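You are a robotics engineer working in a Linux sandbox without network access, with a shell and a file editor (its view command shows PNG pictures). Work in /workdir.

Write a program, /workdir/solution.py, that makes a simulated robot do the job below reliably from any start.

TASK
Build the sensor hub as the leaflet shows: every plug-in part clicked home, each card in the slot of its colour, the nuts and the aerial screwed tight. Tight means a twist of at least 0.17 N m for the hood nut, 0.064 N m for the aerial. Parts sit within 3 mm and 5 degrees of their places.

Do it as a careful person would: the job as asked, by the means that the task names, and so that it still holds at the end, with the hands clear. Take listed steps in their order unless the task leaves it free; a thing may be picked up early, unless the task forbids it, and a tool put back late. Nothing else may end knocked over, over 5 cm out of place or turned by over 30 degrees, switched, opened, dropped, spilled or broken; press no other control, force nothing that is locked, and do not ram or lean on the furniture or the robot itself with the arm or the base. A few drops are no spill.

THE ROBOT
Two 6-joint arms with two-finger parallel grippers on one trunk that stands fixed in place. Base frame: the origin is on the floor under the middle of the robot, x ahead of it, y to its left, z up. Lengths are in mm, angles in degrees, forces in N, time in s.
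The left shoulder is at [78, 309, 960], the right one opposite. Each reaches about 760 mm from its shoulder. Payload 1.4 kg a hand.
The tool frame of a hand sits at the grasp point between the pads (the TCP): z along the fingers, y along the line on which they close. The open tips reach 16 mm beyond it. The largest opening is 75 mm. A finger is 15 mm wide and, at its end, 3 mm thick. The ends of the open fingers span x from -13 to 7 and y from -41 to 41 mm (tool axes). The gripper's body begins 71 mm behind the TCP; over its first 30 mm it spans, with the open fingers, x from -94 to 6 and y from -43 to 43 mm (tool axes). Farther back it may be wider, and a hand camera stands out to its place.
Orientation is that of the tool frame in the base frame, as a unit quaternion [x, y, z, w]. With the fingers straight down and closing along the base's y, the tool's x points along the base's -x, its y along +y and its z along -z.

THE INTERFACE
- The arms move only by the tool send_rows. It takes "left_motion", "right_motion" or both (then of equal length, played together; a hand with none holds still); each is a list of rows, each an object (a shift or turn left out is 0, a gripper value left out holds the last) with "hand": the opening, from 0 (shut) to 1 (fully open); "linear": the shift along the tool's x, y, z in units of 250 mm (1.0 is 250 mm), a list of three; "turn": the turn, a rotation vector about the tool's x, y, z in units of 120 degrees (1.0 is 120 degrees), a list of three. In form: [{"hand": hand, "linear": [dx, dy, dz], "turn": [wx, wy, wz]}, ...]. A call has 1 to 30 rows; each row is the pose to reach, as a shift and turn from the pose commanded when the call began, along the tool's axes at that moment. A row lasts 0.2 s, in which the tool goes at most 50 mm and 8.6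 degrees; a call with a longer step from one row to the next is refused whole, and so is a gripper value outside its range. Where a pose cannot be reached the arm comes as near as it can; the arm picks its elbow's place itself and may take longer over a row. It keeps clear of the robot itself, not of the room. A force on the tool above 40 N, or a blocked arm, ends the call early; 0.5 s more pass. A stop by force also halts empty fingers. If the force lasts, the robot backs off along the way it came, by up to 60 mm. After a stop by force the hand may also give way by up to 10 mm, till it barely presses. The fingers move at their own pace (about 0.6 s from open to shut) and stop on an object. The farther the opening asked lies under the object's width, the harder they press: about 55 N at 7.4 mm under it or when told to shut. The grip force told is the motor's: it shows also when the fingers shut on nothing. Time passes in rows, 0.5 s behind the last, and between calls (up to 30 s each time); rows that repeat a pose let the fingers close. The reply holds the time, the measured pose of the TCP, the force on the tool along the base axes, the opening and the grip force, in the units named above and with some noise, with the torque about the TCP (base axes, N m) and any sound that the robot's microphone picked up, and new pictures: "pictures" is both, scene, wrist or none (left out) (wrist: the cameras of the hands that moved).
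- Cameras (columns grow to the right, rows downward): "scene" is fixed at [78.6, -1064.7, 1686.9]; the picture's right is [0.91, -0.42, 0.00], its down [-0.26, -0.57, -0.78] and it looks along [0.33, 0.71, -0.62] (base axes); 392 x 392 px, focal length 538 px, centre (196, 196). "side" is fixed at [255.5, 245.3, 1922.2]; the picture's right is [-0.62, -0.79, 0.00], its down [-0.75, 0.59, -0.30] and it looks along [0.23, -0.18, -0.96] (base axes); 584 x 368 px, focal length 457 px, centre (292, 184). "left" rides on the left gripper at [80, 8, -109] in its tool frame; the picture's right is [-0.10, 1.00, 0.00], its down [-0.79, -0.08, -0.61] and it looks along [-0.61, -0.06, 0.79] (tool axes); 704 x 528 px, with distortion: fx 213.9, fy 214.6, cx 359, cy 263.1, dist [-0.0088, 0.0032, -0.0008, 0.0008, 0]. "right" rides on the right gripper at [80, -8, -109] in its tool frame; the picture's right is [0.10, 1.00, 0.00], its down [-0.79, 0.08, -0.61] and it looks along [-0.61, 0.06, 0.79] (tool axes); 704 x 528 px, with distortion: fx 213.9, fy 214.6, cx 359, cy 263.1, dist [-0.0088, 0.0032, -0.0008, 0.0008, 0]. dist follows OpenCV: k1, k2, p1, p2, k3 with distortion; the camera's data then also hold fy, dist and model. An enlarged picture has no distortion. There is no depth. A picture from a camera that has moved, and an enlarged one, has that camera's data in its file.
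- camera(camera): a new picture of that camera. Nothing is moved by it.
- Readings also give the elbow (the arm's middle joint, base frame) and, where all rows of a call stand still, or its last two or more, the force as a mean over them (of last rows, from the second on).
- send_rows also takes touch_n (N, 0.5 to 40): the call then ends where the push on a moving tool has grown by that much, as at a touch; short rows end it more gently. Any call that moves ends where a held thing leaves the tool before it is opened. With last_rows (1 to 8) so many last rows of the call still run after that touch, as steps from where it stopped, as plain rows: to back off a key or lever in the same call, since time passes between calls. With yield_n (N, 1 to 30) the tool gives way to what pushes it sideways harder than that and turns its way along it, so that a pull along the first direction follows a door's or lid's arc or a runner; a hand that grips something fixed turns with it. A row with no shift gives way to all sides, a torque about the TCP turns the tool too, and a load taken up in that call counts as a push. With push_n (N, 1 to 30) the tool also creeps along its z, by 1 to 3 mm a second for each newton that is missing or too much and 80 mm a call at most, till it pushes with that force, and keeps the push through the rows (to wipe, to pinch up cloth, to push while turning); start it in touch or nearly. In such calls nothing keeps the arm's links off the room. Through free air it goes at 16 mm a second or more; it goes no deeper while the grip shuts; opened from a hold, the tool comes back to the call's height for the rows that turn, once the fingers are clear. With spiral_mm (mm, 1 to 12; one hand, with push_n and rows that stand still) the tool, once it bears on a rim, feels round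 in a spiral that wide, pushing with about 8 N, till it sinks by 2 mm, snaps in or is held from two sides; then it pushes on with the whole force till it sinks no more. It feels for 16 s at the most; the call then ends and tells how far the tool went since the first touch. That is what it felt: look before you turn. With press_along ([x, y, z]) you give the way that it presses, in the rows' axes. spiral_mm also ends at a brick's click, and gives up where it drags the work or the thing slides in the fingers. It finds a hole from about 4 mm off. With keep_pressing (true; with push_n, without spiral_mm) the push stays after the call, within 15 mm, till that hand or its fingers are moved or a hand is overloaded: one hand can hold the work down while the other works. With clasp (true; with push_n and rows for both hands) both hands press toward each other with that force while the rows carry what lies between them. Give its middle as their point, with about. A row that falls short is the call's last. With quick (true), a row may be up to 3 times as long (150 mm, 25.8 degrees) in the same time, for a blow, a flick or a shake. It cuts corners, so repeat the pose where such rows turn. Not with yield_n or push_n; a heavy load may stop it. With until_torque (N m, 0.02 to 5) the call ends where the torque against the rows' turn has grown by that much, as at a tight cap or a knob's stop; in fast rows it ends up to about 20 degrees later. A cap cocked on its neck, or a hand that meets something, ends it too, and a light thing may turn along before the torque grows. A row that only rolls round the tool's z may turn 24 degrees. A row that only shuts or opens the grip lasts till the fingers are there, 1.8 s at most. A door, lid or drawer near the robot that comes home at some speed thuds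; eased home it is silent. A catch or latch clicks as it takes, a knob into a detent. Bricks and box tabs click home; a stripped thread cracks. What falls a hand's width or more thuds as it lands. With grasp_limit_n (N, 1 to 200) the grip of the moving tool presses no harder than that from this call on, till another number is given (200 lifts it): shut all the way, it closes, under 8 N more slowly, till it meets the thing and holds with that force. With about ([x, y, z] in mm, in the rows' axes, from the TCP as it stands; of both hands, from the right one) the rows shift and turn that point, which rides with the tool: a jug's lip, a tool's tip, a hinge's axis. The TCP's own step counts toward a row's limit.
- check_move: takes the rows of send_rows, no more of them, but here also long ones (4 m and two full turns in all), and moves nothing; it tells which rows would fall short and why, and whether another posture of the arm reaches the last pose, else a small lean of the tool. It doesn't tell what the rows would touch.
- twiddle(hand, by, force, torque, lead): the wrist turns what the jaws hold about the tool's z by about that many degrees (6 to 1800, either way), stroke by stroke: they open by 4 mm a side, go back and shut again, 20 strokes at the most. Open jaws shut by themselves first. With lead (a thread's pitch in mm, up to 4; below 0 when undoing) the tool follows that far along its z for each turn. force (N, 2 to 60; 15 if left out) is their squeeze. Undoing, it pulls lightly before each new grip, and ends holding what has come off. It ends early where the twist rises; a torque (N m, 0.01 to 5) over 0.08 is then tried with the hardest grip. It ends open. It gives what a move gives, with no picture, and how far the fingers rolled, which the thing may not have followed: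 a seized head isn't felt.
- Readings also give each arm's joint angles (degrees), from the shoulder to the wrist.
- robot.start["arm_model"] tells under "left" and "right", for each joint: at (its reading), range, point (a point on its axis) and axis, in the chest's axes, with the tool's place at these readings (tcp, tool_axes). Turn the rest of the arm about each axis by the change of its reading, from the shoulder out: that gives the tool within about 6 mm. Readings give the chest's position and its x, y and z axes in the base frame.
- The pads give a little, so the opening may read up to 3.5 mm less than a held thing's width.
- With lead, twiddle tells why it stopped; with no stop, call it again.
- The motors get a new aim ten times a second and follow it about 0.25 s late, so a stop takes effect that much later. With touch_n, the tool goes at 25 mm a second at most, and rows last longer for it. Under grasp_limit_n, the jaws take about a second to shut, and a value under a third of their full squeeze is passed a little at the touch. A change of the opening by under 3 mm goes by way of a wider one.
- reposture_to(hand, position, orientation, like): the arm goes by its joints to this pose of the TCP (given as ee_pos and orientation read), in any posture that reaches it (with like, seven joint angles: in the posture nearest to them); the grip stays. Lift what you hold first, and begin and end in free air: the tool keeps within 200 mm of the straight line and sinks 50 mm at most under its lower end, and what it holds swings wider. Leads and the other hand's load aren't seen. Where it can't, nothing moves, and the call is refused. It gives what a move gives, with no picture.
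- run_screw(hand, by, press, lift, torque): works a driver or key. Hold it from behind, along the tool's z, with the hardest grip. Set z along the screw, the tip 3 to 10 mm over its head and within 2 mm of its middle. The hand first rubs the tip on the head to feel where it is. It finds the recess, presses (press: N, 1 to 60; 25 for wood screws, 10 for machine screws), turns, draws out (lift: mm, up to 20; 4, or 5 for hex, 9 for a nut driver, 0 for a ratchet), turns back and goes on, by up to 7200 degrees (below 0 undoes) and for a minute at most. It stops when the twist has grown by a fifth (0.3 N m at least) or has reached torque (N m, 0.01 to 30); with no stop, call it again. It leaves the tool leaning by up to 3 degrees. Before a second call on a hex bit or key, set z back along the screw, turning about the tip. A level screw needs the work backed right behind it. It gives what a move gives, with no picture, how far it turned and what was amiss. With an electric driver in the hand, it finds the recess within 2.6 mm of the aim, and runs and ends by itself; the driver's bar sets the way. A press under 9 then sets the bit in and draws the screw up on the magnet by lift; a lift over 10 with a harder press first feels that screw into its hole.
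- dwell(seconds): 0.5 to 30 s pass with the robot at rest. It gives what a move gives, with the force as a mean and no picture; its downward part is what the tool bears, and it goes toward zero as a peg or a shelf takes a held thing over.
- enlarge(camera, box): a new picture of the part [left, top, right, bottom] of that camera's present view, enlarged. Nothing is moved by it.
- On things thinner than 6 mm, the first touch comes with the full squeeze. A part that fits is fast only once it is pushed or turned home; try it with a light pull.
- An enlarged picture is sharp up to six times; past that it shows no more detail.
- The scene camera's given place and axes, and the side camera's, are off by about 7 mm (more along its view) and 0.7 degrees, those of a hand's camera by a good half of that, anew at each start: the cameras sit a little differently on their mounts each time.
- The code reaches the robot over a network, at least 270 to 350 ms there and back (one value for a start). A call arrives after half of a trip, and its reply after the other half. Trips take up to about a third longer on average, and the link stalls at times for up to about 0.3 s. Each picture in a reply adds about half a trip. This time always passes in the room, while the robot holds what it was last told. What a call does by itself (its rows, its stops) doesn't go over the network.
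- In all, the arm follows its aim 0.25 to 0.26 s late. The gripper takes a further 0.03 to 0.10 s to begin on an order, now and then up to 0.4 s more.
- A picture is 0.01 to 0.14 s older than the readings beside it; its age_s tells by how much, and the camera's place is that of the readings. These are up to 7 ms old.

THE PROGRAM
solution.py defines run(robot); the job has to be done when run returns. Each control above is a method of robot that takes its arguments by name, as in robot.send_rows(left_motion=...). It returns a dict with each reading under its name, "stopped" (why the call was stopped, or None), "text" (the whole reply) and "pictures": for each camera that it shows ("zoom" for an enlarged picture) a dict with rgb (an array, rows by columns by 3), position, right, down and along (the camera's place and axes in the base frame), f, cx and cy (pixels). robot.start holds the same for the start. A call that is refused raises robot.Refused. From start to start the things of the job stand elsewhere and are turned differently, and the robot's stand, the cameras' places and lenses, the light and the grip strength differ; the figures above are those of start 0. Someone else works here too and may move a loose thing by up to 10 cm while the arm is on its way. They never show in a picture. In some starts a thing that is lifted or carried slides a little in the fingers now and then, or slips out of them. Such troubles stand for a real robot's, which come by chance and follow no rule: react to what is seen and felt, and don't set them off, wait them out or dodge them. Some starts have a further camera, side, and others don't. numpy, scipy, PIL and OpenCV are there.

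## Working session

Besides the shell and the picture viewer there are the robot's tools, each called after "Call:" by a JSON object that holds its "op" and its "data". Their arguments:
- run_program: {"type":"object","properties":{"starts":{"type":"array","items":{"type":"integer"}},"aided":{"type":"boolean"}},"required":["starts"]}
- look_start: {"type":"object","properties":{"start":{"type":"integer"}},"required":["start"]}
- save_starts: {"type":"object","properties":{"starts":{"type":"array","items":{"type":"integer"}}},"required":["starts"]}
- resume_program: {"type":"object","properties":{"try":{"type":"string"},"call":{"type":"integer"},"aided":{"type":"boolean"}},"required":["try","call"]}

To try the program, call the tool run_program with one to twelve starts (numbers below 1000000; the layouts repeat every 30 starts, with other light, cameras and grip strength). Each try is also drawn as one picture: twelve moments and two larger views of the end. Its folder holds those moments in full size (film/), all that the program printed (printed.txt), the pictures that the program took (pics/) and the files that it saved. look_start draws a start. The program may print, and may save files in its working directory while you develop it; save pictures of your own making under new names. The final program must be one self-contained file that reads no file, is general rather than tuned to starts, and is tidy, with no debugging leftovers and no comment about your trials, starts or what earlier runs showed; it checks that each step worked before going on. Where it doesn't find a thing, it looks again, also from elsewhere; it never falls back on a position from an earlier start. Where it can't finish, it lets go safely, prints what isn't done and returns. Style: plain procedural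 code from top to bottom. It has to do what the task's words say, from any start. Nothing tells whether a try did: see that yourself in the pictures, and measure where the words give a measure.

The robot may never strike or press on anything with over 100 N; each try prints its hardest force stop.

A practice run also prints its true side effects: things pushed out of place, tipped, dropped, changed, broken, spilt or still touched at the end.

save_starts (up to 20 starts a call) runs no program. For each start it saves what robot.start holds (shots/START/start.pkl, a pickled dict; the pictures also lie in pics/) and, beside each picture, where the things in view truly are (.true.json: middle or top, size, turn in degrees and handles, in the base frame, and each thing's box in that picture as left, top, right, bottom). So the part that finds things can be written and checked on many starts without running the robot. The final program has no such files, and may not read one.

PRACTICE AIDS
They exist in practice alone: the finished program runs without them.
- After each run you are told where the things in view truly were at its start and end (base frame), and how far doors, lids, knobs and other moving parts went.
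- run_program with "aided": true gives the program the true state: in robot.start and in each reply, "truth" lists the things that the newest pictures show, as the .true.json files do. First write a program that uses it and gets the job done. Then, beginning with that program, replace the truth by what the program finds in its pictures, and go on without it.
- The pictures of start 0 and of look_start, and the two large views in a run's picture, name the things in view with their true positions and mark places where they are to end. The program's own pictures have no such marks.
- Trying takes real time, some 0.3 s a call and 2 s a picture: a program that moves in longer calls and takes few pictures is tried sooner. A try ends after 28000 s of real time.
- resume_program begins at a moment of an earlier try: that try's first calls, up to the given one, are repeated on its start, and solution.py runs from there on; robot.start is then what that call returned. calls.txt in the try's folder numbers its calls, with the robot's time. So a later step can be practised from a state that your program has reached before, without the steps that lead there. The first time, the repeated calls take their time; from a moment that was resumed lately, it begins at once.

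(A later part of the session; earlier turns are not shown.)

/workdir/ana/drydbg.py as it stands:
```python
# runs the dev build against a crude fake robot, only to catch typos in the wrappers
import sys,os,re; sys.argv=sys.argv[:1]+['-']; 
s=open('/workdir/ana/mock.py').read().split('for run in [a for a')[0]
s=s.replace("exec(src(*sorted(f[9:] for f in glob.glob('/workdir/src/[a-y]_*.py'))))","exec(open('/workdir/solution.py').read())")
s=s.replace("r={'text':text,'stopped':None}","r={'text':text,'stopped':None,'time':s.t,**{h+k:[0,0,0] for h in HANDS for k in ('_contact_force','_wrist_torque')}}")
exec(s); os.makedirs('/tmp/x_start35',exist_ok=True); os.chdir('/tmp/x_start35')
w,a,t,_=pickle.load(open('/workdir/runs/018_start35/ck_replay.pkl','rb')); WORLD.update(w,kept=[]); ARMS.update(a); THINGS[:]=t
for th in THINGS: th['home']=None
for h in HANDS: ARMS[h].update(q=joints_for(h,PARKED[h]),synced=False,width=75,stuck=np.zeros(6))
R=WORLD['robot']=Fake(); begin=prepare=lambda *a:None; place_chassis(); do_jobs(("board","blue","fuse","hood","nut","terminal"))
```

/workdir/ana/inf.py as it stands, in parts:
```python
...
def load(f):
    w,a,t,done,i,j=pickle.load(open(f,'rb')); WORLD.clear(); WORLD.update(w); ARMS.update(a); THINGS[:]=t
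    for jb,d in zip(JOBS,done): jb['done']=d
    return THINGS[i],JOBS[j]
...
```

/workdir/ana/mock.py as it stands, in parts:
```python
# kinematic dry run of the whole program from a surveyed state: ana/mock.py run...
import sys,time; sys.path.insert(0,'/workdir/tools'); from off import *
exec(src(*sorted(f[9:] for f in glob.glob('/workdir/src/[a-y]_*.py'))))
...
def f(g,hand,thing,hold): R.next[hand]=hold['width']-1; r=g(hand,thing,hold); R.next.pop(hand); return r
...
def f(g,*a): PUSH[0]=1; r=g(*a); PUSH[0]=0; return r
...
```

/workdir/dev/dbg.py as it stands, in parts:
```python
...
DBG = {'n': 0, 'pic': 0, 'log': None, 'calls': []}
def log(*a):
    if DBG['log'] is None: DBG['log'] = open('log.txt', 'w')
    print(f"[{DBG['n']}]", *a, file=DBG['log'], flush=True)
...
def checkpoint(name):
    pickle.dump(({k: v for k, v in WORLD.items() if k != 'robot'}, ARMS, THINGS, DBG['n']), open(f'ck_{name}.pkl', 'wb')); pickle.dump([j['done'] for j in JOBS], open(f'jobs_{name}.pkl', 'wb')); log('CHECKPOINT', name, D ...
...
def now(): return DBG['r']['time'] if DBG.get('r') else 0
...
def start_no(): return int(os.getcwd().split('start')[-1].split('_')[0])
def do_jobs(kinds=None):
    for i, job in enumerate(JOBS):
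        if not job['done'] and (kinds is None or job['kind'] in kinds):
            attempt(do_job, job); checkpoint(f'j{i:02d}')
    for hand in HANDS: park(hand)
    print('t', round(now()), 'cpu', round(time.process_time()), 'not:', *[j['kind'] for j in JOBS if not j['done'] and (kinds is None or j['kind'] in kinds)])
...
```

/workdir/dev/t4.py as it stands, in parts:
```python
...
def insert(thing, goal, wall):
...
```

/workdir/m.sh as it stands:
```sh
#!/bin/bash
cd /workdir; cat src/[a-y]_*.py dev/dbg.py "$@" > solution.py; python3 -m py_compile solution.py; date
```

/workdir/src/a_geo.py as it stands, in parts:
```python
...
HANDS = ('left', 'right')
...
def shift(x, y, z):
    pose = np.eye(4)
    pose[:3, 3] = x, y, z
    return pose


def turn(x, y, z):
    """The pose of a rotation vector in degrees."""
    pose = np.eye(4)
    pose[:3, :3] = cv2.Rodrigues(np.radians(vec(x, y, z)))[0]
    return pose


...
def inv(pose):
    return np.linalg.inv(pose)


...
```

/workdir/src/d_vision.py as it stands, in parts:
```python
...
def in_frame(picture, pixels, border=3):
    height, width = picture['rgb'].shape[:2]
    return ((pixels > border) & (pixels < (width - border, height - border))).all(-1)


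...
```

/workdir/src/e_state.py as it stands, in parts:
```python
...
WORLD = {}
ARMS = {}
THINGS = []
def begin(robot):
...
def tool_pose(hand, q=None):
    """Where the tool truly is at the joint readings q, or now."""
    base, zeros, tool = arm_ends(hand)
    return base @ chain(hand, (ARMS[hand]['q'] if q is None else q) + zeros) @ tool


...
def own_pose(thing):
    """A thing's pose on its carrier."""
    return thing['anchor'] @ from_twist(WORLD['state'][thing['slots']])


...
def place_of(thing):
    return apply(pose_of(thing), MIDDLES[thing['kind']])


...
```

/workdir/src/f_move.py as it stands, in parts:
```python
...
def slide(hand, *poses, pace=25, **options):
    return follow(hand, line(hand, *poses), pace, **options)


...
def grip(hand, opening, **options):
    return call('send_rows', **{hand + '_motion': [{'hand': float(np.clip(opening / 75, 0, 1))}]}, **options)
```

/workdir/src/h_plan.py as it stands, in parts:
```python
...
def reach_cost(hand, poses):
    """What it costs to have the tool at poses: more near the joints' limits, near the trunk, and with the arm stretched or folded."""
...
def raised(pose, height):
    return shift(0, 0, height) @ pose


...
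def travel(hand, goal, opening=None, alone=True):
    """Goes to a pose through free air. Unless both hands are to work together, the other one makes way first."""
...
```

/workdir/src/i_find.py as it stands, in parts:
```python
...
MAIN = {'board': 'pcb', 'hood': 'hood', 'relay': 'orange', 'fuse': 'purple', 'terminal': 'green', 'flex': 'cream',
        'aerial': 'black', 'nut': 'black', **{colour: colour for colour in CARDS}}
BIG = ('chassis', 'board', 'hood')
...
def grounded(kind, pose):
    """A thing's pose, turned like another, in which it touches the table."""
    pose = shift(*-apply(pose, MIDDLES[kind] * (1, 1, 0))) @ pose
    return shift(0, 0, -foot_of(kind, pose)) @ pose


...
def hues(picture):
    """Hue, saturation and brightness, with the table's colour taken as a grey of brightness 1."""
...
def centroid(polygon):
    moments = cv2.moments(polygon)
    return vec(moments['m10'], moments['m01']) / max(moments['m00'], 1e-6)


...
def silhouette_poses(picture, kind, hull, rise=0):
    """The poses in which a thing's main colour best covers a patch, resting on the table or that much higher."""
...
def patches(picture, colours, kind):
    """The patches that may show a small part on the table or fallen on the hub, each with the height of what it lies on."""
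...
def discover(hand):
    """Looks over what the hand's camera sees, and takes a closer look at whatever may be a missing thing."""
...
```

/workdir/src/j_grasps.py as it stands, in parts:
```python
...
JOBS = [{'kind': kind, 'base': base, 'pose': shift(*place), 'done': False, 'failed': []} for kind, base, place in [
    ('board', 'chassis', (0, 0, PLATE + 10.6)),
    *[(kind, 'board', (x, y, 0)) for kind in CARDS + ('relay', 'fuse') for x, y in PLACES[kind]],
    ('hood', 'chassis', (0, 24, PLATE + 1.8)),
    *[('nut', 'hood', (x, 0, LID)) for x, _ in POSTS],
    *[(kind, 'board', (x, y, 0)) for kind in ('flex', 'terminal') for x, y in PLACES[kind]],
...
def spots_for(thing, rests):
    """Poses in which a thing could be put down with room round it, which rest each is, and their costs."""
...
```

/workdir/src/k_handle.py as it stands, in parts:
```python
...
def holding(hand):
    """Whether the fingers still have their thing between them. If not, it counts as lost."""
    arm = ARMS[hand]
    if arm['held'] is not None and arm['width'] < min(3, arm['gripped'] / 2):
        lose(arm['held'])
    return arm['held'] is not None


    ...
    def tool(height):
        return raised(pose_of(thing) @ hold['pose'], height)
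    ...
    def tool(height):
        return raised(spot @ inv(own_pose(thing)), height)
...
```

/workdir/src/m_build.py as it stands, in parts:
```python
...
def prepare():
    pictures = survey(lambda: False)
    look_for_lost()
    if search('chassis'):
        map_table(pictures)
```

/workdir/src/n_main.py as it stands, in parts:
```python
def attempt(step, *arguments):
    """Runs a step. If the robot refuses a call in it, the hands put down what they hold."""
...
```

```bash
cd /workdir; cat > dev/t14.py <<'E'
def dropping():
    global line_up
    inner, rng, todo = line_up, np.random.default_rng(start_no()), ['blue', 'red', 'relay', 'relay', 'fuse', 'hood', 'nut', 'flex', 'terminal', 'aerial']
    seen = set()
    def line_up(hand, job, tool):
        thing, k = ARMS[hand]['held'], job['kind']
        if k not in todo or id(job) in seen: return inner(hand, job, tool)
        todo.remove(k); seen.add(id(job))
        if k == 'hood':
            rests = [grounded(k, turn(a, 0, 0)) for a in (-64, 64)]
            spots, _, costs = spots_for(thing, rests); tools = raised(spots, 35) @ inv(own_pose(thing)); costs = costs + reach_cost(hand, tools)
            if not costs.min() < np.inf: return inner(hand, job, tool)
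            goal = tools[np.argmin(costs)]
        else:
            goal = shift(*rng.uniform(-25, 25, 2), 0) @ tool(110 if k in ('flex', 'terminal') else 60)
            if k in ('flex', 'terminal'): goal = shift(rng.uniform(0, 45), 0, 0) @ goal
        travel(hand, goal); log('NOTE DROP', k, place_of(thing).round())
        grip(hand, 75); slide(hand, raised(tool_pose(hand), 50)); grip(hand, 0); holding(hand)
        return []
def main(robot):
    n = start_no(); DBG['cap'] = 2750
    begin(robot); log(os.getcwd()); prepare(); checkpoint('survey')
    attempt(place_chassis); checkpoint('placed')
    if n >= 360:
        dropping()
        for i in (0, 1, 3, 4, 5, 7, 9, 10, 13, 17, 19):
            attempt(do_job, JOBS[i]); checkpoint(f'j{i:02d}')
        return print(round(now()), [j['kind'] for j in JOBS if j['done']])
    do_jobs()
E
./m.sh dev/t14.py; export OMP_NUM_THREADS=1 OPENBLAS_NUM_THREADS=1; sed -i "s/WORLD.update(w,kept=\[\])/WORLD.update(w,kept=[],leaflet=np.zeros((0,3)))/" ana/drydbg.py; time python3 ana/drydbg.py 2>&1 | tail -5
cat > ana/strays.py <<'E'
# discover() offline on a stored wide picture with some kinds missing
import sys,time; sys.path.insert(0,'/workdir/tools'); from off import *
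exec(src(*sorted(f[9:] for f in glob.glob('/workdir/src/[a-y]_*.py'))))
run=sys.argv[1].replace('_','_start'); w,a,t,n=pickle.load(open(f'/workdir/runs/{run}/ck_{sys.argv[2]}.pkl','rb')); WORLD.update(w,leaflet=np.zeros((0,3))); ARMS.update(a); THINGS[:]=t
for p in sys.argv[3:]:
    pic=load(f'/workdir/runs/{run}/p{int(p):04d}')
    for h in HANDS: ARMS[h]['q'],ARMS[h]['width']=pic['arms'][h]
    col=hues(pic)
    for k in MAIN:
        if k not in BIG:
            t0=time.time(); r=[(centroid(h).round().tolist(),round(rise),len(silhouette_poses(pic,k,h,rise))) for h,rise in patches(pic,col,k) if rise and in_frame(pic,h).all()]
            if r: print(p,k,r,round(time.time()-t0,1))
E
python3 ana/strays.py 026_289 j11 $(ls runs/026_start289 | grep -E "p04[1-7].*jpg" | sed 's/p0//; s/.jpg//' | head -14) | cut -c1-200
```

```text
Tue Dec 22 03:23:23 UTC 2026
t 1083 cpu 70 not:
411 flex [([125.0, 70.0], 16, 0), ([113.0, 55.0], 16, 0)] 0.6
411 aerial [([54.0, 358.0], 83, 0), ([109.0, 318.0], 83, 0), ([178.0, 271.0], 83, 0), ([299.0, 253.0], 83, 0), ([44.0, 37.0], 16, 0), ([68.0, 21.0], 16, 0)] 1.3
411 nut [([54.0, 358.0], 83, 0), ([109.0, 318.0], 83, 0), ([178.0, 271.0], 83, 0), ([299.0, 253.0], 83, 0), ([44.0, 37.0], 16, 0), ([68.0, 21.0], 16, 0)] 1.3
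411 blue [([378.0, 219.0], 83, 0), ([226.0, 181.0], 83, 0)] 0.1
411 yellow [([108.0, 318.0], 83, 0), ([115.0, 66.0], 16, 0)] 0.1
413 relay [([214.0, 364.0], 83, 0), ([124.0, 233.0], 16, 0), ([263.0, 177.0], 16, 0), ([428.0, 110.0], 16, 0)] 0.1
413 aerial [([387.0, 316.0], 83, 0), ([399.0, 312.0], 83, 0), ([411.0, 309.0], 83, 0), ([423.0, 304.0], 83, 0), ([436.0, 302.0], 83, 0), ([124.0, 285.0], 16, 0), ([448.0, 298.0], 83, 0), ([461.0, 295.
413 nut [([387.0, 316.0], 83, 0), ([399.0, 312.0], 83, 0), ([411.0, 309.0], 83, 0), ([423.0, 304.0], 83, 0), ([436.0, 302.0], 83, 0), ([124.0, 285.0], 16, 0), ([448.0, 298.0], 83, 0), ([461.0, 295.0],
414 flex [([389.0, 440.0], 83, 0)] 0.3
414 aerial [([358.0, 416.0], 16, 0)] 0.1
414 nut [([358.0, 416.0], 16, 0)] 0.1
414 yellow [([267.0, 507.0], 83, 0), ([209.0, 424.0], 16, 0), ([298.0, 387.0], 16, 0), ([403.0, 345.0], 16, 0)] 0.1
417 flex [([67.0, 403.0], 16, 0), ([169.0, 389.0], 16, 0)] 0.3
417 aerial [([183.0, 384.0], 16, 0)] 0.7
417 nut [([183.0, 384.0], 16, 0)] 0.8
417 yellow [([66.0, 404.0], 16, 0), ([169.0, 389.0], 16, 0)] 0.2
419 blue [([51.0, 242.0], 16, 0), ([31.0, 211.0], 16, 0), ([29.0, 160.0], 16, 0), ([42.0, 156.0], 16, 0)] 0.2
427 flex [([532.0, 339.0], 83, 0), ([609.0, 114.0], 16, 0)] 0.3
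427 aerial [([544.0, 294.0], 83, 0), ([504.0, 304.0], 83, 0), ([494.0, 300.0], 83, 0), ([484.0, 296.0], 83, 0), ([473.0, 293.0], 83, 0), ([464.0, 289.0], 83, 0), ([453.0, 285.0], 83, 0), ([443.0, 281.
427 nut [([544.0, 294.0], 83, 0), ([504.0, 304.0], 83, 0), ([494.0, 300.0], 83, 0), ([484.0, 296.0], 83, 0), ([473.0, 293.0], 83, 0), ([464.0, 289.0], 83, 0), ([453.0, 285.0], 83, 0), ([443.0, 281.0],
427 blue [([555.0, 298.0], 83, 0), ([514.0, 320.0], 83, 4), ([500.0, 301.0], 83, 0), ([564.0, 282.0], 83, 0), ([566.0, 247.0], 83, 0), ([584.0, 258.0], 83, 0), ([147.0, 208.0], 83, 4), ([191.0, 164.0]
427 yellow [([235.0, 189.0], 83, 0), ([609.0, 114.0], 16, 0)] 0.2
429 relay [([114.0, 260.0], 83, 0), ([473.0, 206.0], 16, 0), ([315.0, 131.0], 16, 0), ([119.0, 50.0], 16, 0)] 0.2
429 aerial [([474.0, 264.0], 16, 0), ([110.0, 112.0], 16, 0)] 0.5
429 nut [([474.0, 264.0], 16, 0), ([110.0, 112.0], 16, 0)] 0.4
429 blue [([439.0, 370.0], 83, 0), ([422.0, 378.0], 83, 4), ([460.0, 326.0], 83, 0), ([295.0, 318.0], 83, 0), ([272.0, 311.0], 83, 0), ([239.0, 300.0], 83, 0), ([218.0, 293.0], 83, 0), ([204.0, 288.0]
429 yellow [([115.0, 259.0], 83, 0), ([471.0, 205.0], 16, 0), ([311.0, 132.0], 16, 0), ([119.0, 50.0], 16, 0)] 0.2
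430 relay [([209.0, 428.0], 83, 0), ([429.0, 398.0], 16, 0), ([331.0, 354.0], 16, 0), ([213.0, 301.0], 16, 0)] 0.1
430 flex [([290.0, 462.0], 83, 0), ([406.0, 448.0], 16, 0), ([373.0, 459.0], 83, 0), ([377.0, 436.0], 16, 0), ([345.0, 424.0], 16, 0), ([313.0, 411.0], 16, 0), ([148.0, 409.0], 83, 0), ([278.0, 398.0]
430 aerial [([291.0, 391.0], 16, 0)] 0.1
430 nut [([291.0, 391.0], 16, 0)] 0.1
430 yellow [([302.0, 465.0], 83, 0), ([289.0, 463.0], 83, 0), ([274.0, 459.0], 83, 0), ([209.0, 428.0], 83, 0), ([147.0, 410.0], 83, 0), ([439.0, 393.0], 16, 0), ([426.0, 420.0], 16, 12), ([358.0, 380
432 relay [([635.0, 379.0], 83, 0), ([589.0, 119.0], 16, 0)] 0.1
432 aerial [([627.0, 369.0], 83, 0)] 0.1
432 nut [([627.0, 369.0], 83, 0)] 0.1
432 red [([615.0, 191.0], 16, 0), ([664.0, 189.0], 16, 0), ([619.0, 179.0], 16, 0), ([650.0, 177.0], 16, 0), ([680.0, 114.0], 16, 0), ([654.0, 107.0], 16, 0), ([686.0, 96.0], 16, 0), ([664.0, 92.0], 1
433 relay [([480.0, 482.0], 83, 0), ([662.0, 406.0], 16, 0), ([565.0, 388.0], 16, 0), ([461.0, 370.0], 16, 0)] 0.1
433 flex [([634.0, 477.0], 83, 0), ([572.0, 445.0], 16, 0), ([539.0, 440.0], 16, 0), ([508.0, 435.0], 16, 0), ([474.0, 430.0], 16, 0), ([420.0, 427.0], 16, 0)] 0.2
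433 aerial [([653.0, 506.0], 83, 0), ([620.0, 454.0], 16, 0), ([659.0, 439.0], 16, 0), ([490.0, 429.0], 16, 0)] 0.1
433 nut [([653.0, 506.0], 83, 0), ([620.0, 454.0], 16, 0), ([659.0, 439.0], 16, 0), ([490.0, 429.0], 16, 0)] 0.1
433 yellow [([683.0, 505.0], 83, 0), ([480.0, 481.0], 83, 0), ([662.0, 406.0], 16, 0), ([564.0, 388.0], 16, 0), ([461.0, 371.0], 16, 0)] 0.3
real	1m10.121s
user	1m9.280s
sys	0m0.568s
```

Call:
{"op": "run_program", "data": {"starts": [309,318,319,300,314,332,304,310,361,367,373,376]}}

```text
start 309: the program ran to its end; ended at 2482 s after 1148 calls; force stops 0; side effects: none; picture: runs/029_start309/film.png
truly, at the start (base frame, mm): hub chassis middle [580.0, 140.0, 786.0], turned -90.0 degrees; main board middle [715.0, 516.0, 764.0], turned 62.0 degrees; hub hood middle [594.0, -217.0, 780.0], turned -96.0 degrees; blue sensor card middle [528.0, 544.0, 748.0], turned -164.0 degrees; yellow sensor card middle [436.0, 225.0, 744.0], turned 46.0 degrees; red sensor card middle [519.0, 367.0, 744.0], turned -76.0 degrees; relay middle [673.0, 325.0, 753.0], turned 133.0 degrees; relay middle [373.0, 38.0, 753.0], turned -159.0 degrees; relay middle [426.0, 406.0, 753.0], turned 23.0 degrees; fuse carrier middle [741.0, 179.0, 749.0], turned -6.0 degrees; fuse carrier middle [396.0, 294.0, 749.0], turned -60.0 degrees; flex connector middle [418.0, 67.0, 759.0], turned 169.0 degrees; flex connector middle [402.0, 135.0, 759.0], turned -52.0 degrees; flex connector middle [727.0, 0.0, 759.0], turned -64.0 degrees; flex connector middle [372.0, -201.0, 759.0], turned 166.0 degrees; terminal plug middle [486.0, -46.0, 749.0], turned 122.0 degrees
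truly, at the end (base frame, mm): hub chassis middle [423.0, 182.0, 786.0], turned -89.0 degrees; main board middle [423.0, 182.0, 779.0], turned -89.0 degrees; hub hood middle [447.0, 182.0, 799.0], turned -89.0 degrees; blue sensor card middle [441.0, 277.0, 790.0], turned -89.0 degrees; yellow sensor card middle [442.0, 249.0, 790.0], turned -89.0 degrees; red sensor card middle [442.0, 221.0, 790.0], turned -89.0 degrees; relay middle [460.0, 148.0, 781.0], turned -90.0 degrees; relay middle [461.0, 84.0, 781.0], turned -89.0 degrees; relay middle [461.0, 117.0, 781.0], turned -89.0 degrees; fuse carrier middle [420.0, 140.0, 777.0], turned 91.0 degrees; fuse carrier middle [421.0, 100.0, 777.0], turned -88.0 degrees; flex connector middle [372.0, 277.0, 787.0], turned -90.0 degrees; flex connector middle [372.0, 245.0, 787.0], turned -89.0 degrees; flex connector middle [373.0, 213.0, 787.0], turned -90.0 degrees; flex connector middle [374.0, 181.0, 787.0], turned -88.0 degrees; terminal plug middle [375.0, 117.0, 777.0], turned -89.0 degrees
t 2482 cpu 409 not:

start 318: the program ran to its end; ended at 2750 s after 1263 calls; force stops 0; side effects: none; picture: runs/029_start318/film.png
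truly, at the start (base frame, mm): hub chassis middle [580.0, 90.0, 786.0], turned -90.0 degrees; main board middle [739.0, 433.0, 761.0], turned -29.0 degrees; hub hood middle [639.0, -256.0, 780.0], turned -90.0 degrees; blue sensor card middle [387.0, 360.0, 744.0], turned 151.0 degrees; yellow sensor card middle [475.0, 552.0, 770.0], turned 148.0 degrees; red sensor card middle [398.0, 480.0, 748.0], turned 17.0 degrees; relay middle [501.0, 316.0, 753.0], turned 29.0 degrees; relay middle [463.0, 230.0, 753.0], turned -172.0 degrees; relay middle [393.0, 286.0, 753.0], turned -44.0 degrees; fuse carrier middle [695.0, 58.0, 749.0], turned -33.0 degrees; fuse carrier middle [699.0, 130.0, 749.0], turned 119.0 degrees; flex connector middle [426.0, -117.0, 759.0], turned -173.0 degrees; flex connector middle [454.0, -30.0, 759.0], turned 1.0 degrees; flex connector middle [387.0, -200.0, 759.0], turned -122.0 degrees; flex connector middle [469.0, 125.0, 759.0], turned 92.0 degrees; terminal plug middle [702.0, -12.0, 749.0], turned -177.0 degrees
truly, at the end (base frame, mm): hub chassis middle [421.0, 7.0, 786.0], turned -91.0 degrees; main board middle [421.0, 7.0, 779.0], turned -91.0 degrees; hub hood middle [445.0, 6.0, 799.0], turned -91.0 degrees; blue sensor card middle [442.0, 102.0, 790.0], turned -91.0 degrees; yellow sensor card middle [442.0, 74.0, 790.0], turned -91.0 degrees; red sensor card middle [441.0, 46.0, 790.0], turned -91.0 degrees; relay middle [457.0, -27.0, 781.0], turned -90.0 degrees; relay middle [456.0, -91.0, 781.0], turned -90.0 degrees; relay middle [457.0, -59.0, 781.0], turned -91.0 degrees; fuse carrier middle [417.0, -74.0, 777.0], turned -91.0 degrees; fuse carrier middle [417.0, -34.0, 777.0], turned 89.0 degrees; flex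 connector middle [373.0, 104.0, 787.0], turned -91.0 degrees; flex connector middle [372.0, 40.0, 787.0], turned -91.0 degrees; flex connector middle [373.0, 72.0, 787.0], turned -91.0 degrees; flex connector middle [371.0, 9.0, 787.0], turned -91.0 degrees; terminal plug middle [370.0, -88.0, 777.0], turned -91.0 degrees
TIME UP; done: board blue yellow red relay relay relay fuse fuse hood nut nut flex flex flex flex terminal terminal terminal

start 319: the program ran to its end; ended at 2715 s after 1226 calls; force stops 0; side effects: none; picture: runs/029_start319/film.png
truly, at the start (base frame, mm): hub chassis middle [659.0, -77.0, 786.0], turned -80.0 degrees; main board middle [690.0, 359.0, 765.0], turned 77.0 degrees; hub hood middle [774.0, -458.0, 780.0], turned -47.0 degrees; blue sensor card middle [439.0, 332.0, 744.0], turned -119.0 degrees; yellow sensor card middle [511.0, 438.0, 744.0], turned -171.0 degrees; red sensor card middle [455.0, 236.0, 744.0], turned -30.0 degrees; relay middle [471.0, -16.0, 753.0], turned 166.0 degrees; relay middle [548.0, 143.0, 753.0], turned -55.0 degrees; relay middle [456.0, 138.0, 753.0], turned -7.0 degrees; fuse carrier middle [465.0, -177.0, 749.0], turned -119.0 degrees; fuse carrier middle [734.0, -291.0, 749.0], turned 119.0 degrees; flex connector middle [499.0, 32.0, 759.0], turned 65.0 degrees; flex connector middle [482.0, -549.0, 759.0], turned -105.0 degrees; flex connector middle [640.0, -287.0, 759.0], turned -19.0 degrees; flex connector middle [408.0, -92.0, 759.0], turned 39.0 degrees; terminal plug middle [519.0, -257.0, 749.0], turned -108.0 degrees
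truly, at the end (base frame, mm): hub chassis middle [477.0, -34.0, 786.0], turned -87.0 degrees; main board middle [476.0, -35.0, 779.0], turned -87.0 degrees; hub hood middle [500.0, -34.0, 799.0], turned -87.0 degrees; blue sensor card middle [491.0, 61.0, 790.0], turned -87.0 degrees; yellow sensor card middle [492.0, 33.0, 790.0], turned -87.0 degrees; red sensor card middle [494.0, 5.0, 790.0], turned -86.0 degrees; relay middle [519.0, -131.0, 781.0], turned -87.0 degrees; relay middle [515.0, -67.0, 781.0], turned -87.0 degrees; relay middle [517.0, -99.0, 781.0], turned -87.0 degrees; fuse carrier middle [478.0, -117.0, 777.0], turned 93.0 degrees; fuse carrier middle [476.0, -77.0, 777.0], turned -87.0 degrees; flex connector middle [421.0, 58.0, 787.0], turned -87.0 degrees; flex connector middle [425.0, -6.0, 787.0], turned -87.0 degrees; flex connector middle [427.0, -38.0, 787.0], turned -87.0 degrees; flex connector middle [423.0, 26.0, 787.0], turned -86.0 degrees; terminal plug middle [433.0, -134.0, 777.0], turned -86.0 degrees
t 2715 cpu 427 not:

start 300: the program ran to its end; ended at 2275 s after 1031 calls; force stops 0; side effects: none; picture: runs/029_start300/film.png
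truly, at the start (base frame, mm): hub chassis middle [580.0, 40.0, 786.0], turned -90.0 degrees; main board middle [715.0, 348.0, 763.0], turned 7.0 degrees; hub hood middle [645.0, -275.0, 780.0], turned -90.0 degrees; blue sensor card middle [423.0, 244.0, 744.0], turned -124.0 degrees; yellow sensor card middle [399.0, 393.0, 744.0], turned -116.0 degrees; red sensor card middle [505.0, 506.0, 744.0], turned -67.0 degrees; relay middle [702.0, 121.0, 753.0], turned 71.0 degrees; relay middle [508.0, 223.0, 753.0], turned 1.0 degrees; relay middle [402.0, 167.0, 753.0], turned 79.0 degrees; fuse carrier middle [412.0, -116.0, 749.0], turned 165.0 degrees; fuse carrier middle [387.0, -157.0, 749.0], turned 27.0 degrees; flex connector middle [400.0, 71.0, 759.0], turned 96.0 degrees; flex connector middle [447.0, -450.0, 759.0], turned -54.0 degrees; flex connector middle [571.0, -261.0, 759.0], turned -91.0 degrees; flex connector middle [756.0, -259.0, 759.0], turned 147.0 degrees; terminal plug middle [467.0, 113.0, 749.0], turned -75.0 degrees
truly, at the end (base frame, mm): hub chassis middle [421.0, 22.0, 786.0], turned -91.0 degrees; main board middle [421.0, 22.0, 779.0], turned -91.0 degrees; hub hood middle [444.0, 21.0, 799.0], turned -91.0 degrees; blue sensor card middle [442.0, 117.0, 790.0], turned -91.0 degrees; yellow sensor card middle [442.0, 89.0, 790.0], turned -91.0 degrees; red sensor card middle [441.0, 61.0, 790.0], turned -91.0 degrees; relay middle [457.0, -12.0, 781.0], turned -91.0 degrees; relay middle [456.0, -76.0, 781.0], turned -90.0 degrees; relay middle [456.0, -44.0, 781.0], turned -90.0 degrees; fuse carrier middle [416.0, -60.0, 777.0], turned -91.0 degrees; fuse carrier middle [417.0, -20.0, 777.0], turned 89.0 degrees; flex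 connector middle [373.0, 119.0, 787.0], turned -91.0 degrees; flex connector middle [372.0, 55.0, 787.0], turned -89.0 degrees; flex connector middle [372.0, 87.0, 787.0], turned -91.0 degrees; flex connector middle [371.0, 23.0, 787.0], turned -91.0 degrees; terminal plug middle [370.0, -41.0, 777.0], turned -91.0 degrees
t 2275 cpu 343 not:

start 314: the program ran to its end; ended at 2474 s after 1149 calls; force stops 0; side effects: none; picture: runs/029_start314/film.png
truly, at the start (base frame, mm): hub chassis middle [600.0, 130.0, 786.0], turned -89.0 degrees; main board middle [704.0, 548.0, 764.0], turned -165.0 degrees; hub hood middle [638.0, -171.0, 780.0], turned -88.0 degrees; blue sensor card middle [493.0, 394.0, 760.0], turned 93.0 degrees; yellow sensor card middle [445.0, 295.0, 744.0], turned -152.0 degrees; red sensor card middle [479.0, 561.0, 744.0], turned -1.0 degrees; relay middle [384.0, 463.0, 753.0], turned -52.0 degrees; relay middle [679.0, 312.0, 753.0], turned 172.0 degrees; relay middle [481.0, 228.0, 753.0], turned -129.0 degrees; fuse carrier middle [488.0, 134.0, 749.0], turned -37.0 degrees; fuse carrier middle [524.0, -48.0, 749.0], turned 89.0 degrees; flex connector middle [488.0, -109.0, 759.0], turned -166.0 degrees; flex connector middle [440.0, -84.0, 759.0], turned -41.0 degrees; flex connector middle [371.0, -141.0, 759.0], turned 76.0 degrees; flex connector middle [721.0, -97.0, 759.0], turned 50.0 degrees; terminal plug middle [402.0, 222.0, 749.0], turned -113.0 degrees
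truly, at the end (base frame, mm): hub chassis middle [416.0, 25.0, 786.0], turned -92.0 degrees; main board middle [415.0, 25.0, 779.0], turned -92.0 degrees; hub hood middle [439.0, 23.0, 799.0], turned -92.0 degrees; blue sensor card middle [493.0, 394.0, 760.0], turned 93.0 degrees; yellow sensor card middle [437.0, 92.0, 790.0], turned -92.0 degrees; red sensor card middle [436.0, 64.0, 790.0], turned -92.0 degrees; relay middle [449.0, -74.0, 781.0], turned -91.0 degrees; relay middle [451.0, -10.0, 781.0], turned -92.0 degrees; relay middle [450.0, -42.0, 781.0], turned -92.0 degrees; fuse carrier middle [409.0, -57.0, 777.0], turned 88.0 degrees; fuse carrier middle [411.0, -17.0, 777.0], turned 87.0 degrees; flex connector middle [369.0, 123.0, 787.0], turned -92.0 degrees; flex connector middle [367.0, 59.0, 787.0], turned -92.0 degrees; flex connector middle [368.0, 91.0, 787.0], turned -93.0 degrees; flex connector middle [366.0, 27.0, 787.0], turned -93.0 degrees; terminal plug middle [363.0, -69.0, 777.0], turned -92.0 degrees
t 2474 cpu 414 not: blue

start 332: the program ran to its end; ended at 2751 s after 1208 calls; force stops 0; side effects: hub terminal2 is still touched; picture: runs/029_start332/film.png
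truly, at the start (base frame, mm): hub chassis middle [580.0, 90.0, 786.0], turned -90.0 degrees; main board middle [651.0, 427.0, 765.0], turned -85.0 degrees; hub hood middle [731.0, -290.0, 780.0], turned -45.0 degrees; blue sensor card middle [485.0, 524.0, 747.0], turned -90.0 degrees; yellow sensor card middle [384.0, 443.0, 744.0], turned -70.0 degrees; red sensor card middle [507.0, 463.0, 770.0], turned 31.0 degrees; relay middle [609.0, 266.0, 753.0], turned -88.0 degrees; relay middle [466.0, -10.0, 753.0], turned -113.0 degrees; relay middle [397.0, 532.0, 753.0], turned -22.0 degrees; fuse carrier middle [407.0, 319.0, 749.0], turned -82.0 degrees; fuse carrier middle [611.0, -126.0, 749.0], turned -99.0 degrees; flex connector middle [387.0, -18.0, 759.0], turned -7.0 degrees; flex connector middle [413.0, 61.0, 759.0], turned -70.0 degrees; flex connector middle [456.0, -225.0, 759.0], turned -39.0 degrees; flex connector middle [426.0, -116.0, 759.0], turned 78.0 degrees; terminal plug middle [364.0, -149.0, 749.0], turned 76.0 degrees
truly, at the end (base frame, mm): hub chassis middle [418.0, -13.0, 786.0], turned -90.0 degrees; main board middle [418.0, -13.0, 779.0], turned -90.0 degrees; hub hood middle [441.0, -14.0, 799.0], turned -90.0 degrees; blue sensor card middle [438.0, 83.0, 790.0], turned -90.0 degrees; yellow sensor card middle [438.0, 55.0, 790.0], turned -90.0 degrees; red sensor card middle [438.0, 26.0, 790.0], turned -91.0 degrees; relay middle [454.0, -47.0, 782.0], turned -89.0 degrees; relay middle [454.0, -111.0, 781.0], turned -90.0 degrees; relay middle [454.0, -79.0, 782.0], turned -90.0 degrees; fuse carrier middle [414.0, -95.0, 777.0], turned 92.0 degrees; fuse carrier middle [414.0, -54.0, 778.0], turned -90.0 degrees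; flex connector middle [368.0, 19.0, 787.0], turned -88.0 degrees; flex connector middle [368.0, -13.0, 787.0], turned -89.0 degrees; flex connector middle [368.0, 84.0, 787.0], turned -90.0 degrees; flex connector middle [368.0, 51.0, 787.0], turned -90.0 degrees; terminal plug middle [384.0, -386.0, 749.0], turned 91.0 degrees
TIME UP; done: board blue yellow red relay relay relay fuse fuse hood nut nut flex flex flex flex

start 304: the program ran to its end; ended at 2078 s after 975 calls; force stops 0; side effects: none; picture: runs/029_start304/film.png
truly, at the start (base frame, mm): hub chassis middle [490.0, 103.0, 786.0], turned -88.0 degrees; main board middle [525.0, 395.0, 765.0], turned -90.0 degrees; hub hood middle [581.0, -237.0, 780.0], turned -172.0 degrees; blue sensor card middle [362.0, 169.0, 744.0], turned -152.0 degrees; yellow sensor card middle [283.0, 257.0, 744.0], turned 148.0 degrees; red sensor card middle [659.0, 419.0, 744.0], turned 179.0 degrees; relay middle [294.0, 111.0, 753.0], turned 81.0 degrees; relay middle [347.0, 267.0, 753.0], turned 31.0 degrees; relay middle [389.0, 337.0, 753.0], turned -41.0 degrees; fuse carrier middle [324.0, 326.0, 749.0], turned 138.0 degrees; fuse carrier middle [285.0, 198.0, 749.0], turned -120.0 degrees; flex connector middle [361.0, -228.0, 759.0], turned 99.0 degrees; flex connector middle [554.0, -104.0, 759.0], turned 16.0 degrees; flex connector middle [370.0, 74.0, 759.0], turned 137.0 degrees; flex connector middle [375.0, 12.0, 759.0], turned 14.0 degrees; terminal plug middle [608.0, -75.0, 749.0], turned -112.0 degrees
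truly, at the end (base frame, mm): hub chassis middle [409.0, 6.0, 786.0], turned -91.0 degrees; main board middle [408.0, 6.0, 779.0], turned -91.0 degrees; hub hood middle [433.0, 6.0, 799.0], turned -91.0 degrees; blue sensor card middle [430.0, 101.0, 791.0], turned -91.0 degrees; yellow sensor card middle [430.0, 73.0, 790.0], turned -91.0 degrees; red sensor card middle [429.0, 45.0, 790.0], turned -91.0 degrees; relay middle [444.0, -60.0, 781.0], turned -91.0 degrees; relay middle [443.0, -92.0, 781.0], turned -90.0 degrees; relay middle [444.0, -28.0, 781.0], turned -91.0 degrees; fuse carrier middle [405.0, -36.0, 777.0], turned 89.0 degrees; fuse carrier middle [404.0, -76.0, 777.0], turned 89.0 degrees; flex connector middle [360.0, 71.0, 787.0], turned -91.0 degrees; flex connector middle [359.0, 7.0, 787.0], turned -92.0 degrees; flex connector middle [360.0, 39.0, 787.0], turned -91.0 degrees; flex connector middle [361.0, 103.0, 787.0], turned -90.0 degrees; terminal plug middle [357.0, -89.0, 777.0], turned -91.0 degrees
t 2078 cpu 327 not:

start 310: the program ran to its end; ended at 2237 s after 1032 calls; force stops 0; side effects: none; picture: runs/029_start310/film.png
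truly, at the start (base frame, mm): hub chassis middle [518.0, -52.0, 786.0], turned -93.0 degrees; main board middle [676.0, 337.0, 762.0], turned 72.0 degrees; hub hood middle [586.0, -374.0, 780.0], turned -87.0 degrees; blue sensor card middle [671.0, -2.0, 744.0], turned -2.0 degrees; yellow sensor card middle [543.0, 178.0, 750.0], turned 83.0 degrees; red sensor card middle [432.0, 324.0, 749.0], turned -125.0 degrees; relay middle [430.0, 404.0, 753.0], turned 172.0 degrees; relay middle [341.0, -20.0, 753.0], turned 157.0 degrees; relay middle [402.0, 11.0, 753.0], turned 98.0 degrees; fuse carrier middle [390.0, 134.0, 749.0], turned 70.0 degrees; fuse carrier middle [383.0, 61.0, 749.0], turned 22.0 degrees; flex connector middle [637.0, -69.0, 759.0], turned 7.0 degrees; flex connector middle [672.0, -237.0, 759.0], turned -83.0 degrees; flex connector middle [680.0, -320.0, 759.0], turned 58.0 degrees; flex connector middle [345.0, -248.0, 759.0], turned 66.0 degrees; terminal plug middle [404.0, -190.0, 749.0], turned -18.0 degrees
truly, at the end (base frame, mm): hub chassis middle [417.0, -14.0, 786.0], turned -89.0 degrees; main board middle [416.0, -14.0, 779.0], turned -89.0 degrees; hub hood middle [440.0, -13.0, 799.0], turned -89.0 degrees; blue sensor card middle [434.0, 82.0, 790.0], turned -89.0 degrees; yellow sensor card middle [435.0, 54.0, 790.0], turned -88.0 degrees; red sensor card middle [435.0, 26.0, 790.0], turned -88.0 degrees; relay middle [454.0, -47.0, 781.0], turned -89.0 degrees; relay middle [455.0, -79.0, 781.0], turned -89.0 degrees; relay middle [456.0, -111.0, 781.0], turned -89.0 degrees; fuse carrier middle [414.0, -56.0, 777.0], turned -89.0 degrees; fuse carrier middle [415.0, -96.0, 777.0], turned 92.0 degrees; flex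 connector middle [366.0, 17.0, 787.0], turned -89.0 degrees; flex connector middle [365.0, 81.0, 787.0], turned -84.0 degrees; flex connector middle [367.0, -15.0, 787.0], turned -88.0 degrees; flex connector middle [366.0, 49.0, 787.0], turned -89.0 degrees; terminal plug middle [370.0, -111.0, 777.0], turned -88.0 degrees
t 2236 cpu 358 not:

start 361: the program ran to its end; ended at 2753 s after 1218 calls; force stops 0; side effects: none; picture: runs/029_start361/film.png
truly, at the start (base frame, mm): hub chassis middle [493.0, 100.0, 786.0], turned -91.0 degrees; main board middle [559.0, 392.0, 765.0], turned -99.0 degrees; hub hood middle [509.0, -136.0, 780.0], turned -176.0 degrees; blue sensor card middle [363.0, 596.0, 744.0], turned 168.0 degrees; yellow sensor card middle [288.0, 519.0, 748.0], turned -5.0 degrees; red sensor card middle [421.0, 340.0, 744.0], turned -55.0 degrees; relay middle [287.0, 131.0, 753.0], turned -55.0 degrees; relay middle [310.0, 330.0, 753.0], turned 34.0 degrees; relay middle [336.0, -77.0, 753.0], turned -65.0 degrees; fuse carrier middle [355.0, 220.0, 749.0], turned 175.0 degrees; fuse carrier middle [320.0, 85.0, 749.0], turned -158.0 degrees; flex connector middle [294.0, -221.0, 759.0], turned 109.0 degrees; flex connector middle [560.0, -395.0, 759.0], turned 89.0 degrees; flex connector middle [374.0, -247.0, 759.0], turned 133.0 degrees; flex connector middle [577.0, -227.0, 759.0], turned 99.0 degrees; terminal plug middle [379.0, 170.0, 749.0], turned -102.0 degrees
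truly, at the end (base frame, mm): hub chassis middle [438.0, 95.0, 786.0], turned -100.0 degrees; main board middle [437.0, 95.0, 779.0], turned -100.0 degrees; hub hood middle [462.0, 90.0, 799.0], turned -100.0 degrees; blue sensor card middle [474.0, 185.0, 790.0], turned -100.0 degrees; yellow sensor card middle [288.0, 519.0, 748.0], turned -5.0 degrees; red sensor card middle [464.0, 130.0, 790.0], turned -101.0 degrees; relay middle [456.0, -8.0, 781.0], turned -100.0 degrees; relay middle [444.0, -417.0, 747.0], turned 80.0 degrees; relay middle [361.0, 309.0, 747.0], turned -66.0 degrees; fuse carrier middle [416.0, 9.0, 795.0], turned 80.0 degrees; fuse carrier middle [420.0, 15.0, 777.0], turned 79.0 degrees; flex connector middle [420.0, 165.0, 787.0], turned -100.0 degrees; flex connector middle [560.0, -395.0, 759.0], turned 89.0 degrees; flex connector middle [400.0, 167.0, 787.0], turned -100.0 degrees; flex connector middle [577.0, -227.0, 759.0], turned 99.0 degrees; terminal plug middle [341.0, 95.0, 749.0], turned -113.0 degrees
TIME UP; done: board blue red relay fuse hood nut flex terminal

start 367: the program ran to its end; ended at 2751 s after 1316 calls; force stops 0; side effects: none; picture: runs/029_start367/film.png
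truly, at the start (base frame, mm): hub chassis middle [480.0, 40.0, 786.0], turned -90.0 degrees; main board middle [594.0, 410.0, 762.0], turned -173.0 degrees; hub hood middle [558.0, -294.0, 780.0], turned -84.0 degrees; blue sensor card middle [410.0, 508.0, 744.0], turned -129.0 degrees; yellow sensor card middle [292.0, 486.0, 744.0], turned -26.0 degrees; red sensor card middle [557.0, 279.0, 750.0], turned 76.0 degrees; relay middle [421.0, 549.0, 753.0], turned 174.0 degrees; relay middle [473.0, 231.0, 753.0], turned 111.0 degrees; relay middle [283.0, 114.0, 753.0], turned 180.0 degrees; fuse carrier middle [300.0, 362.0, 749.0], turned -113.0 degrees; fuse carrier middle [614.0, -77.0, 749.0], turned -26.0 degrees; flex connector middle [302.0, -16.0, 759.0], turned -169.0 degrees; flex connector middle [421.0, -468.0, 759.0], turned 159.0 degrees; flex connector middle [437.0, -334.0, 759.0], turned -175.0 degrees; flex connector middle [361.0, -55.0, 759.0], turned -23.0 degrees; terminal plug middle [354.0, -3.0, 749.0], turned 6.0 degrees
truly, at the end (base frame, mm): hub chassis middle [435.0, 21.0, 786.0], turned -92.0 degrees; main board middle [435.0, 22.0, 779.0], turned -92.0 degrees; hub hood middle [570.0, -133.0, 780.0], turned -105.0 degrees; blue sensor card middle [459.0, 116.0, 790.0], turned -92.0 degrees; yellow sensor card middle [296.0, 280.0, 744.0], turned -180.0 degrees; red sensor card middle [454.0, 60.0, 798.0], turned -92.0 degrees; relay middle [469.0, -78.0, 781.0], turned -92.0 degrees; relay middle [289.0, 454.0, 755.0], turned -31.0 degrees; relay middle [428.0, -201.0, 747.0], turned 110.0 degrees; fuse carrier middle [429.0, -60.0, 777.0], turned 88.0 degrees; fuse carrier middle [422.0, -194.0, 764.0], turned 15.0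 degrees; flex connector middle [388.0, 87.0, 787.0], turned -92.0 degrees; flex connector middle [396.0, 116.0, 791.0], turned -89.0 degrees; flex connector middle [437.0, -334.0, 759.0], turned -175.0 degrees; flex connector middle [283.0, -181.0, 759.0], turned -75.0 degrees; terminal plug middle [425.0, -24.0, 783.0], turned -92.0 degrees
2751 ['board', 'blue', 'relay', 'fuse', 'flex', 'terminal']

start 373: the program ran to its end; ended at 2753 s after 1204 calls; force stops 0; side effects: none; picture: runs/029_start373/film.png
truly, at the start (base frame, mm): hub chassis middle [547.0, -86.0, 786.0], turned -87.0 degrees; main board middle [670.0, 303.0, 760.0], turned 83.0 degrees; hub hood middle [688.0, -460.0, 780.0], turned -104.0 degrees; blue sensor card middle [372.0, 236.0, 749.0], turned -9.0 degrees; yellow sensor card middle [441.0, 215.0, 750.0], turned 81.0 degrees; red sensor card middle [448.0, 118.0, 744.0], turned 117.0 degrees; relay middle [341.0, 357.0, 753.0], turned 4.0 degrees; relay middle [567.0, 105.0, 753.0], turned 10.0 degrees; relay middle [435.0, -9.0, 753.0], turned -3.0 degrees; fuse carrier middle [343.0, 73.0, 749.0], turned 49.0 degrees; fuse carrier middle [658.0, -40.0, 749.0], turned 163.0 degrees; flex connector middle [702.0, -89.0, 759.0], turned -154.0 degrees; flex connector middle [517.0, -297.0, 759.0], turned 115.0 degrees; flex connector middle [432.0, -327.0, 759.0], turned 109.0 degrees; flex connector middle [477.0, -330.0, 759.0], turned -81.0 degrees; terminal plug middle [390.0, -342.0, 749.0], turned -129.0 degrees
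truly, at the end (base frame, mm): hub chassis middle [415.0, -21.0, 786.0], turned -88.0 degrees; main board middle [415.0, -21.0, 779.0], turned -88.0 degrees; hub hood middle [467.0, -456.0, 781.0], turned -18.0 degrees; blue sensor card middle [433.0, 48.0, 786.0], turned -117.0 degrees; yellow sensor card middle [445.0, 200.0, 747.0], turned 84.0 degrees; red sensor card middle [434.0, 19.0, 790.0], turned -88.0 degrees; relay middle [454.0, -85.0, 781.0], turned -87.0 degrees; relay middle [538.0, -81.0, 747.0], turned 132.0 degrees; relay middle [455.0, -118.0, 781.0], turned -88.0 degrees; fuse carrier middle [415.0, -103.0, 777.0], turned 93.0 degrees; fuse carrier middle [526.0, -72.0, 764.0], turned 90.0 degrees; flex connector middle [702.0, -89.0, 759.0], turned -154.0 degrees; flex connector middle [517.0, -297.0, 759.0], turned 115.0 degrees; flex connector middle [432.0, -327.0, 759.0], turned 109.0 degrees; flex connector middle [477.0, -330.0, 759.0], turned -81.0 degrees; terminal plug middle [390.0, -342.0, 749.0], turned -129.0 degrees
TIME UP; done: board red relay relay fuse

start 376: the program ran to its end; ended at 2754 s after 1207 calls; force stops 0; side effects: hub terminal3 is still touched; picture: runs/029_start376/film.png
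truly, at the start (base frame, mm): hub chassis middle [462.0, 80.0, 786.0], turned -80.0 degrees; main board middle [551.0, 410.0, 765.0], turned -85.0 degrees; hub hood middle [549.0, -247.0, 780.0], turned -177.0 degrees; blue sensor card middle [325.0, 292.0, 744.0], turned -103.0 degrees; yellow sensor card middle [380.0, 585.0, 744.0], turned 113.0 degrees; red sensor card middle [434.0, 376.0, 752.0], turned -178.0 degrees; relay middle [287.0, 366.0, 753.0], turned 73.0 degrees; relay middle [328.0, 16.0, 753.0], turned 40.0 degrees; relay middle [279.0, 200.0, 753.0], turned -36.0 degrees; fuse carrier middle [336.0, 352.0, 749.0], turned -146.0 degrees; fuse carrier middle [296.0, 110.0, 749.0], turned 27.0 degrees; flex connector middle [424.0, -347.0, 759.0], turned 89.0 degrees; flex connector middle [352.0, -112.0, 759.0], turned 177.0 degrees; flex connector middle [293.0, -24.0, 759.0], turned 180.0 degrees; flex connector middle [467.0, -384.0, 759.0], turned -71.0 degrees; terminal plug middle [613.0, 55.0, 749.0], turned 154.0 degrees
truly, at the end (base frame, mm): hub chassis middle [417.0, 39.0, 786.0], turned -89.0 degrees; main board middle [417.0, 38.0, 779.0], turned -89.0 degrees; hub hood middle [572.0, -116.0, 780.0], turned -105.0 degrees; blue sensor card middle [435.0, 134.0, 790.0], turned -89.0 degrees; yellow sensor card middle [380.0, 585.0, 744.0], turned 113.0 degrees; red sensor card middle [279.0, 35.0, 744.0], turned -89.0 degrees; relay middle [456.0, -59.0, 781.0], turned -89.0 degrees; relay middle [394.0, 2.0, 783.0], turned -89.0 degrees; relay middle [455.0, -27.0, 781.0], turned -89.0 degrees; fuse carrier middle [416.0, -44.0, 777.0], turned 90.0 degrees; fuse carrier middle [285.0, 110.0, 753.0], turned 75.0 degrees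; flex connector middle [424.0, -347.0, 759.0], turned 89.0 degrees; flex connector middle [285.0, -215.0, 759.0], turned -104.0 degrees; flex connector middle [390.0, 89.0, 787.0], turned -89.0 degrees; flex connector middle [367.0, 101.0, 787.0], turned -88.0 degrees; terminal plug middle [613.0, 55.0, 749.0], turned 154.0 degrees
TIME UP; done: board blue relay relay fuse flex
```

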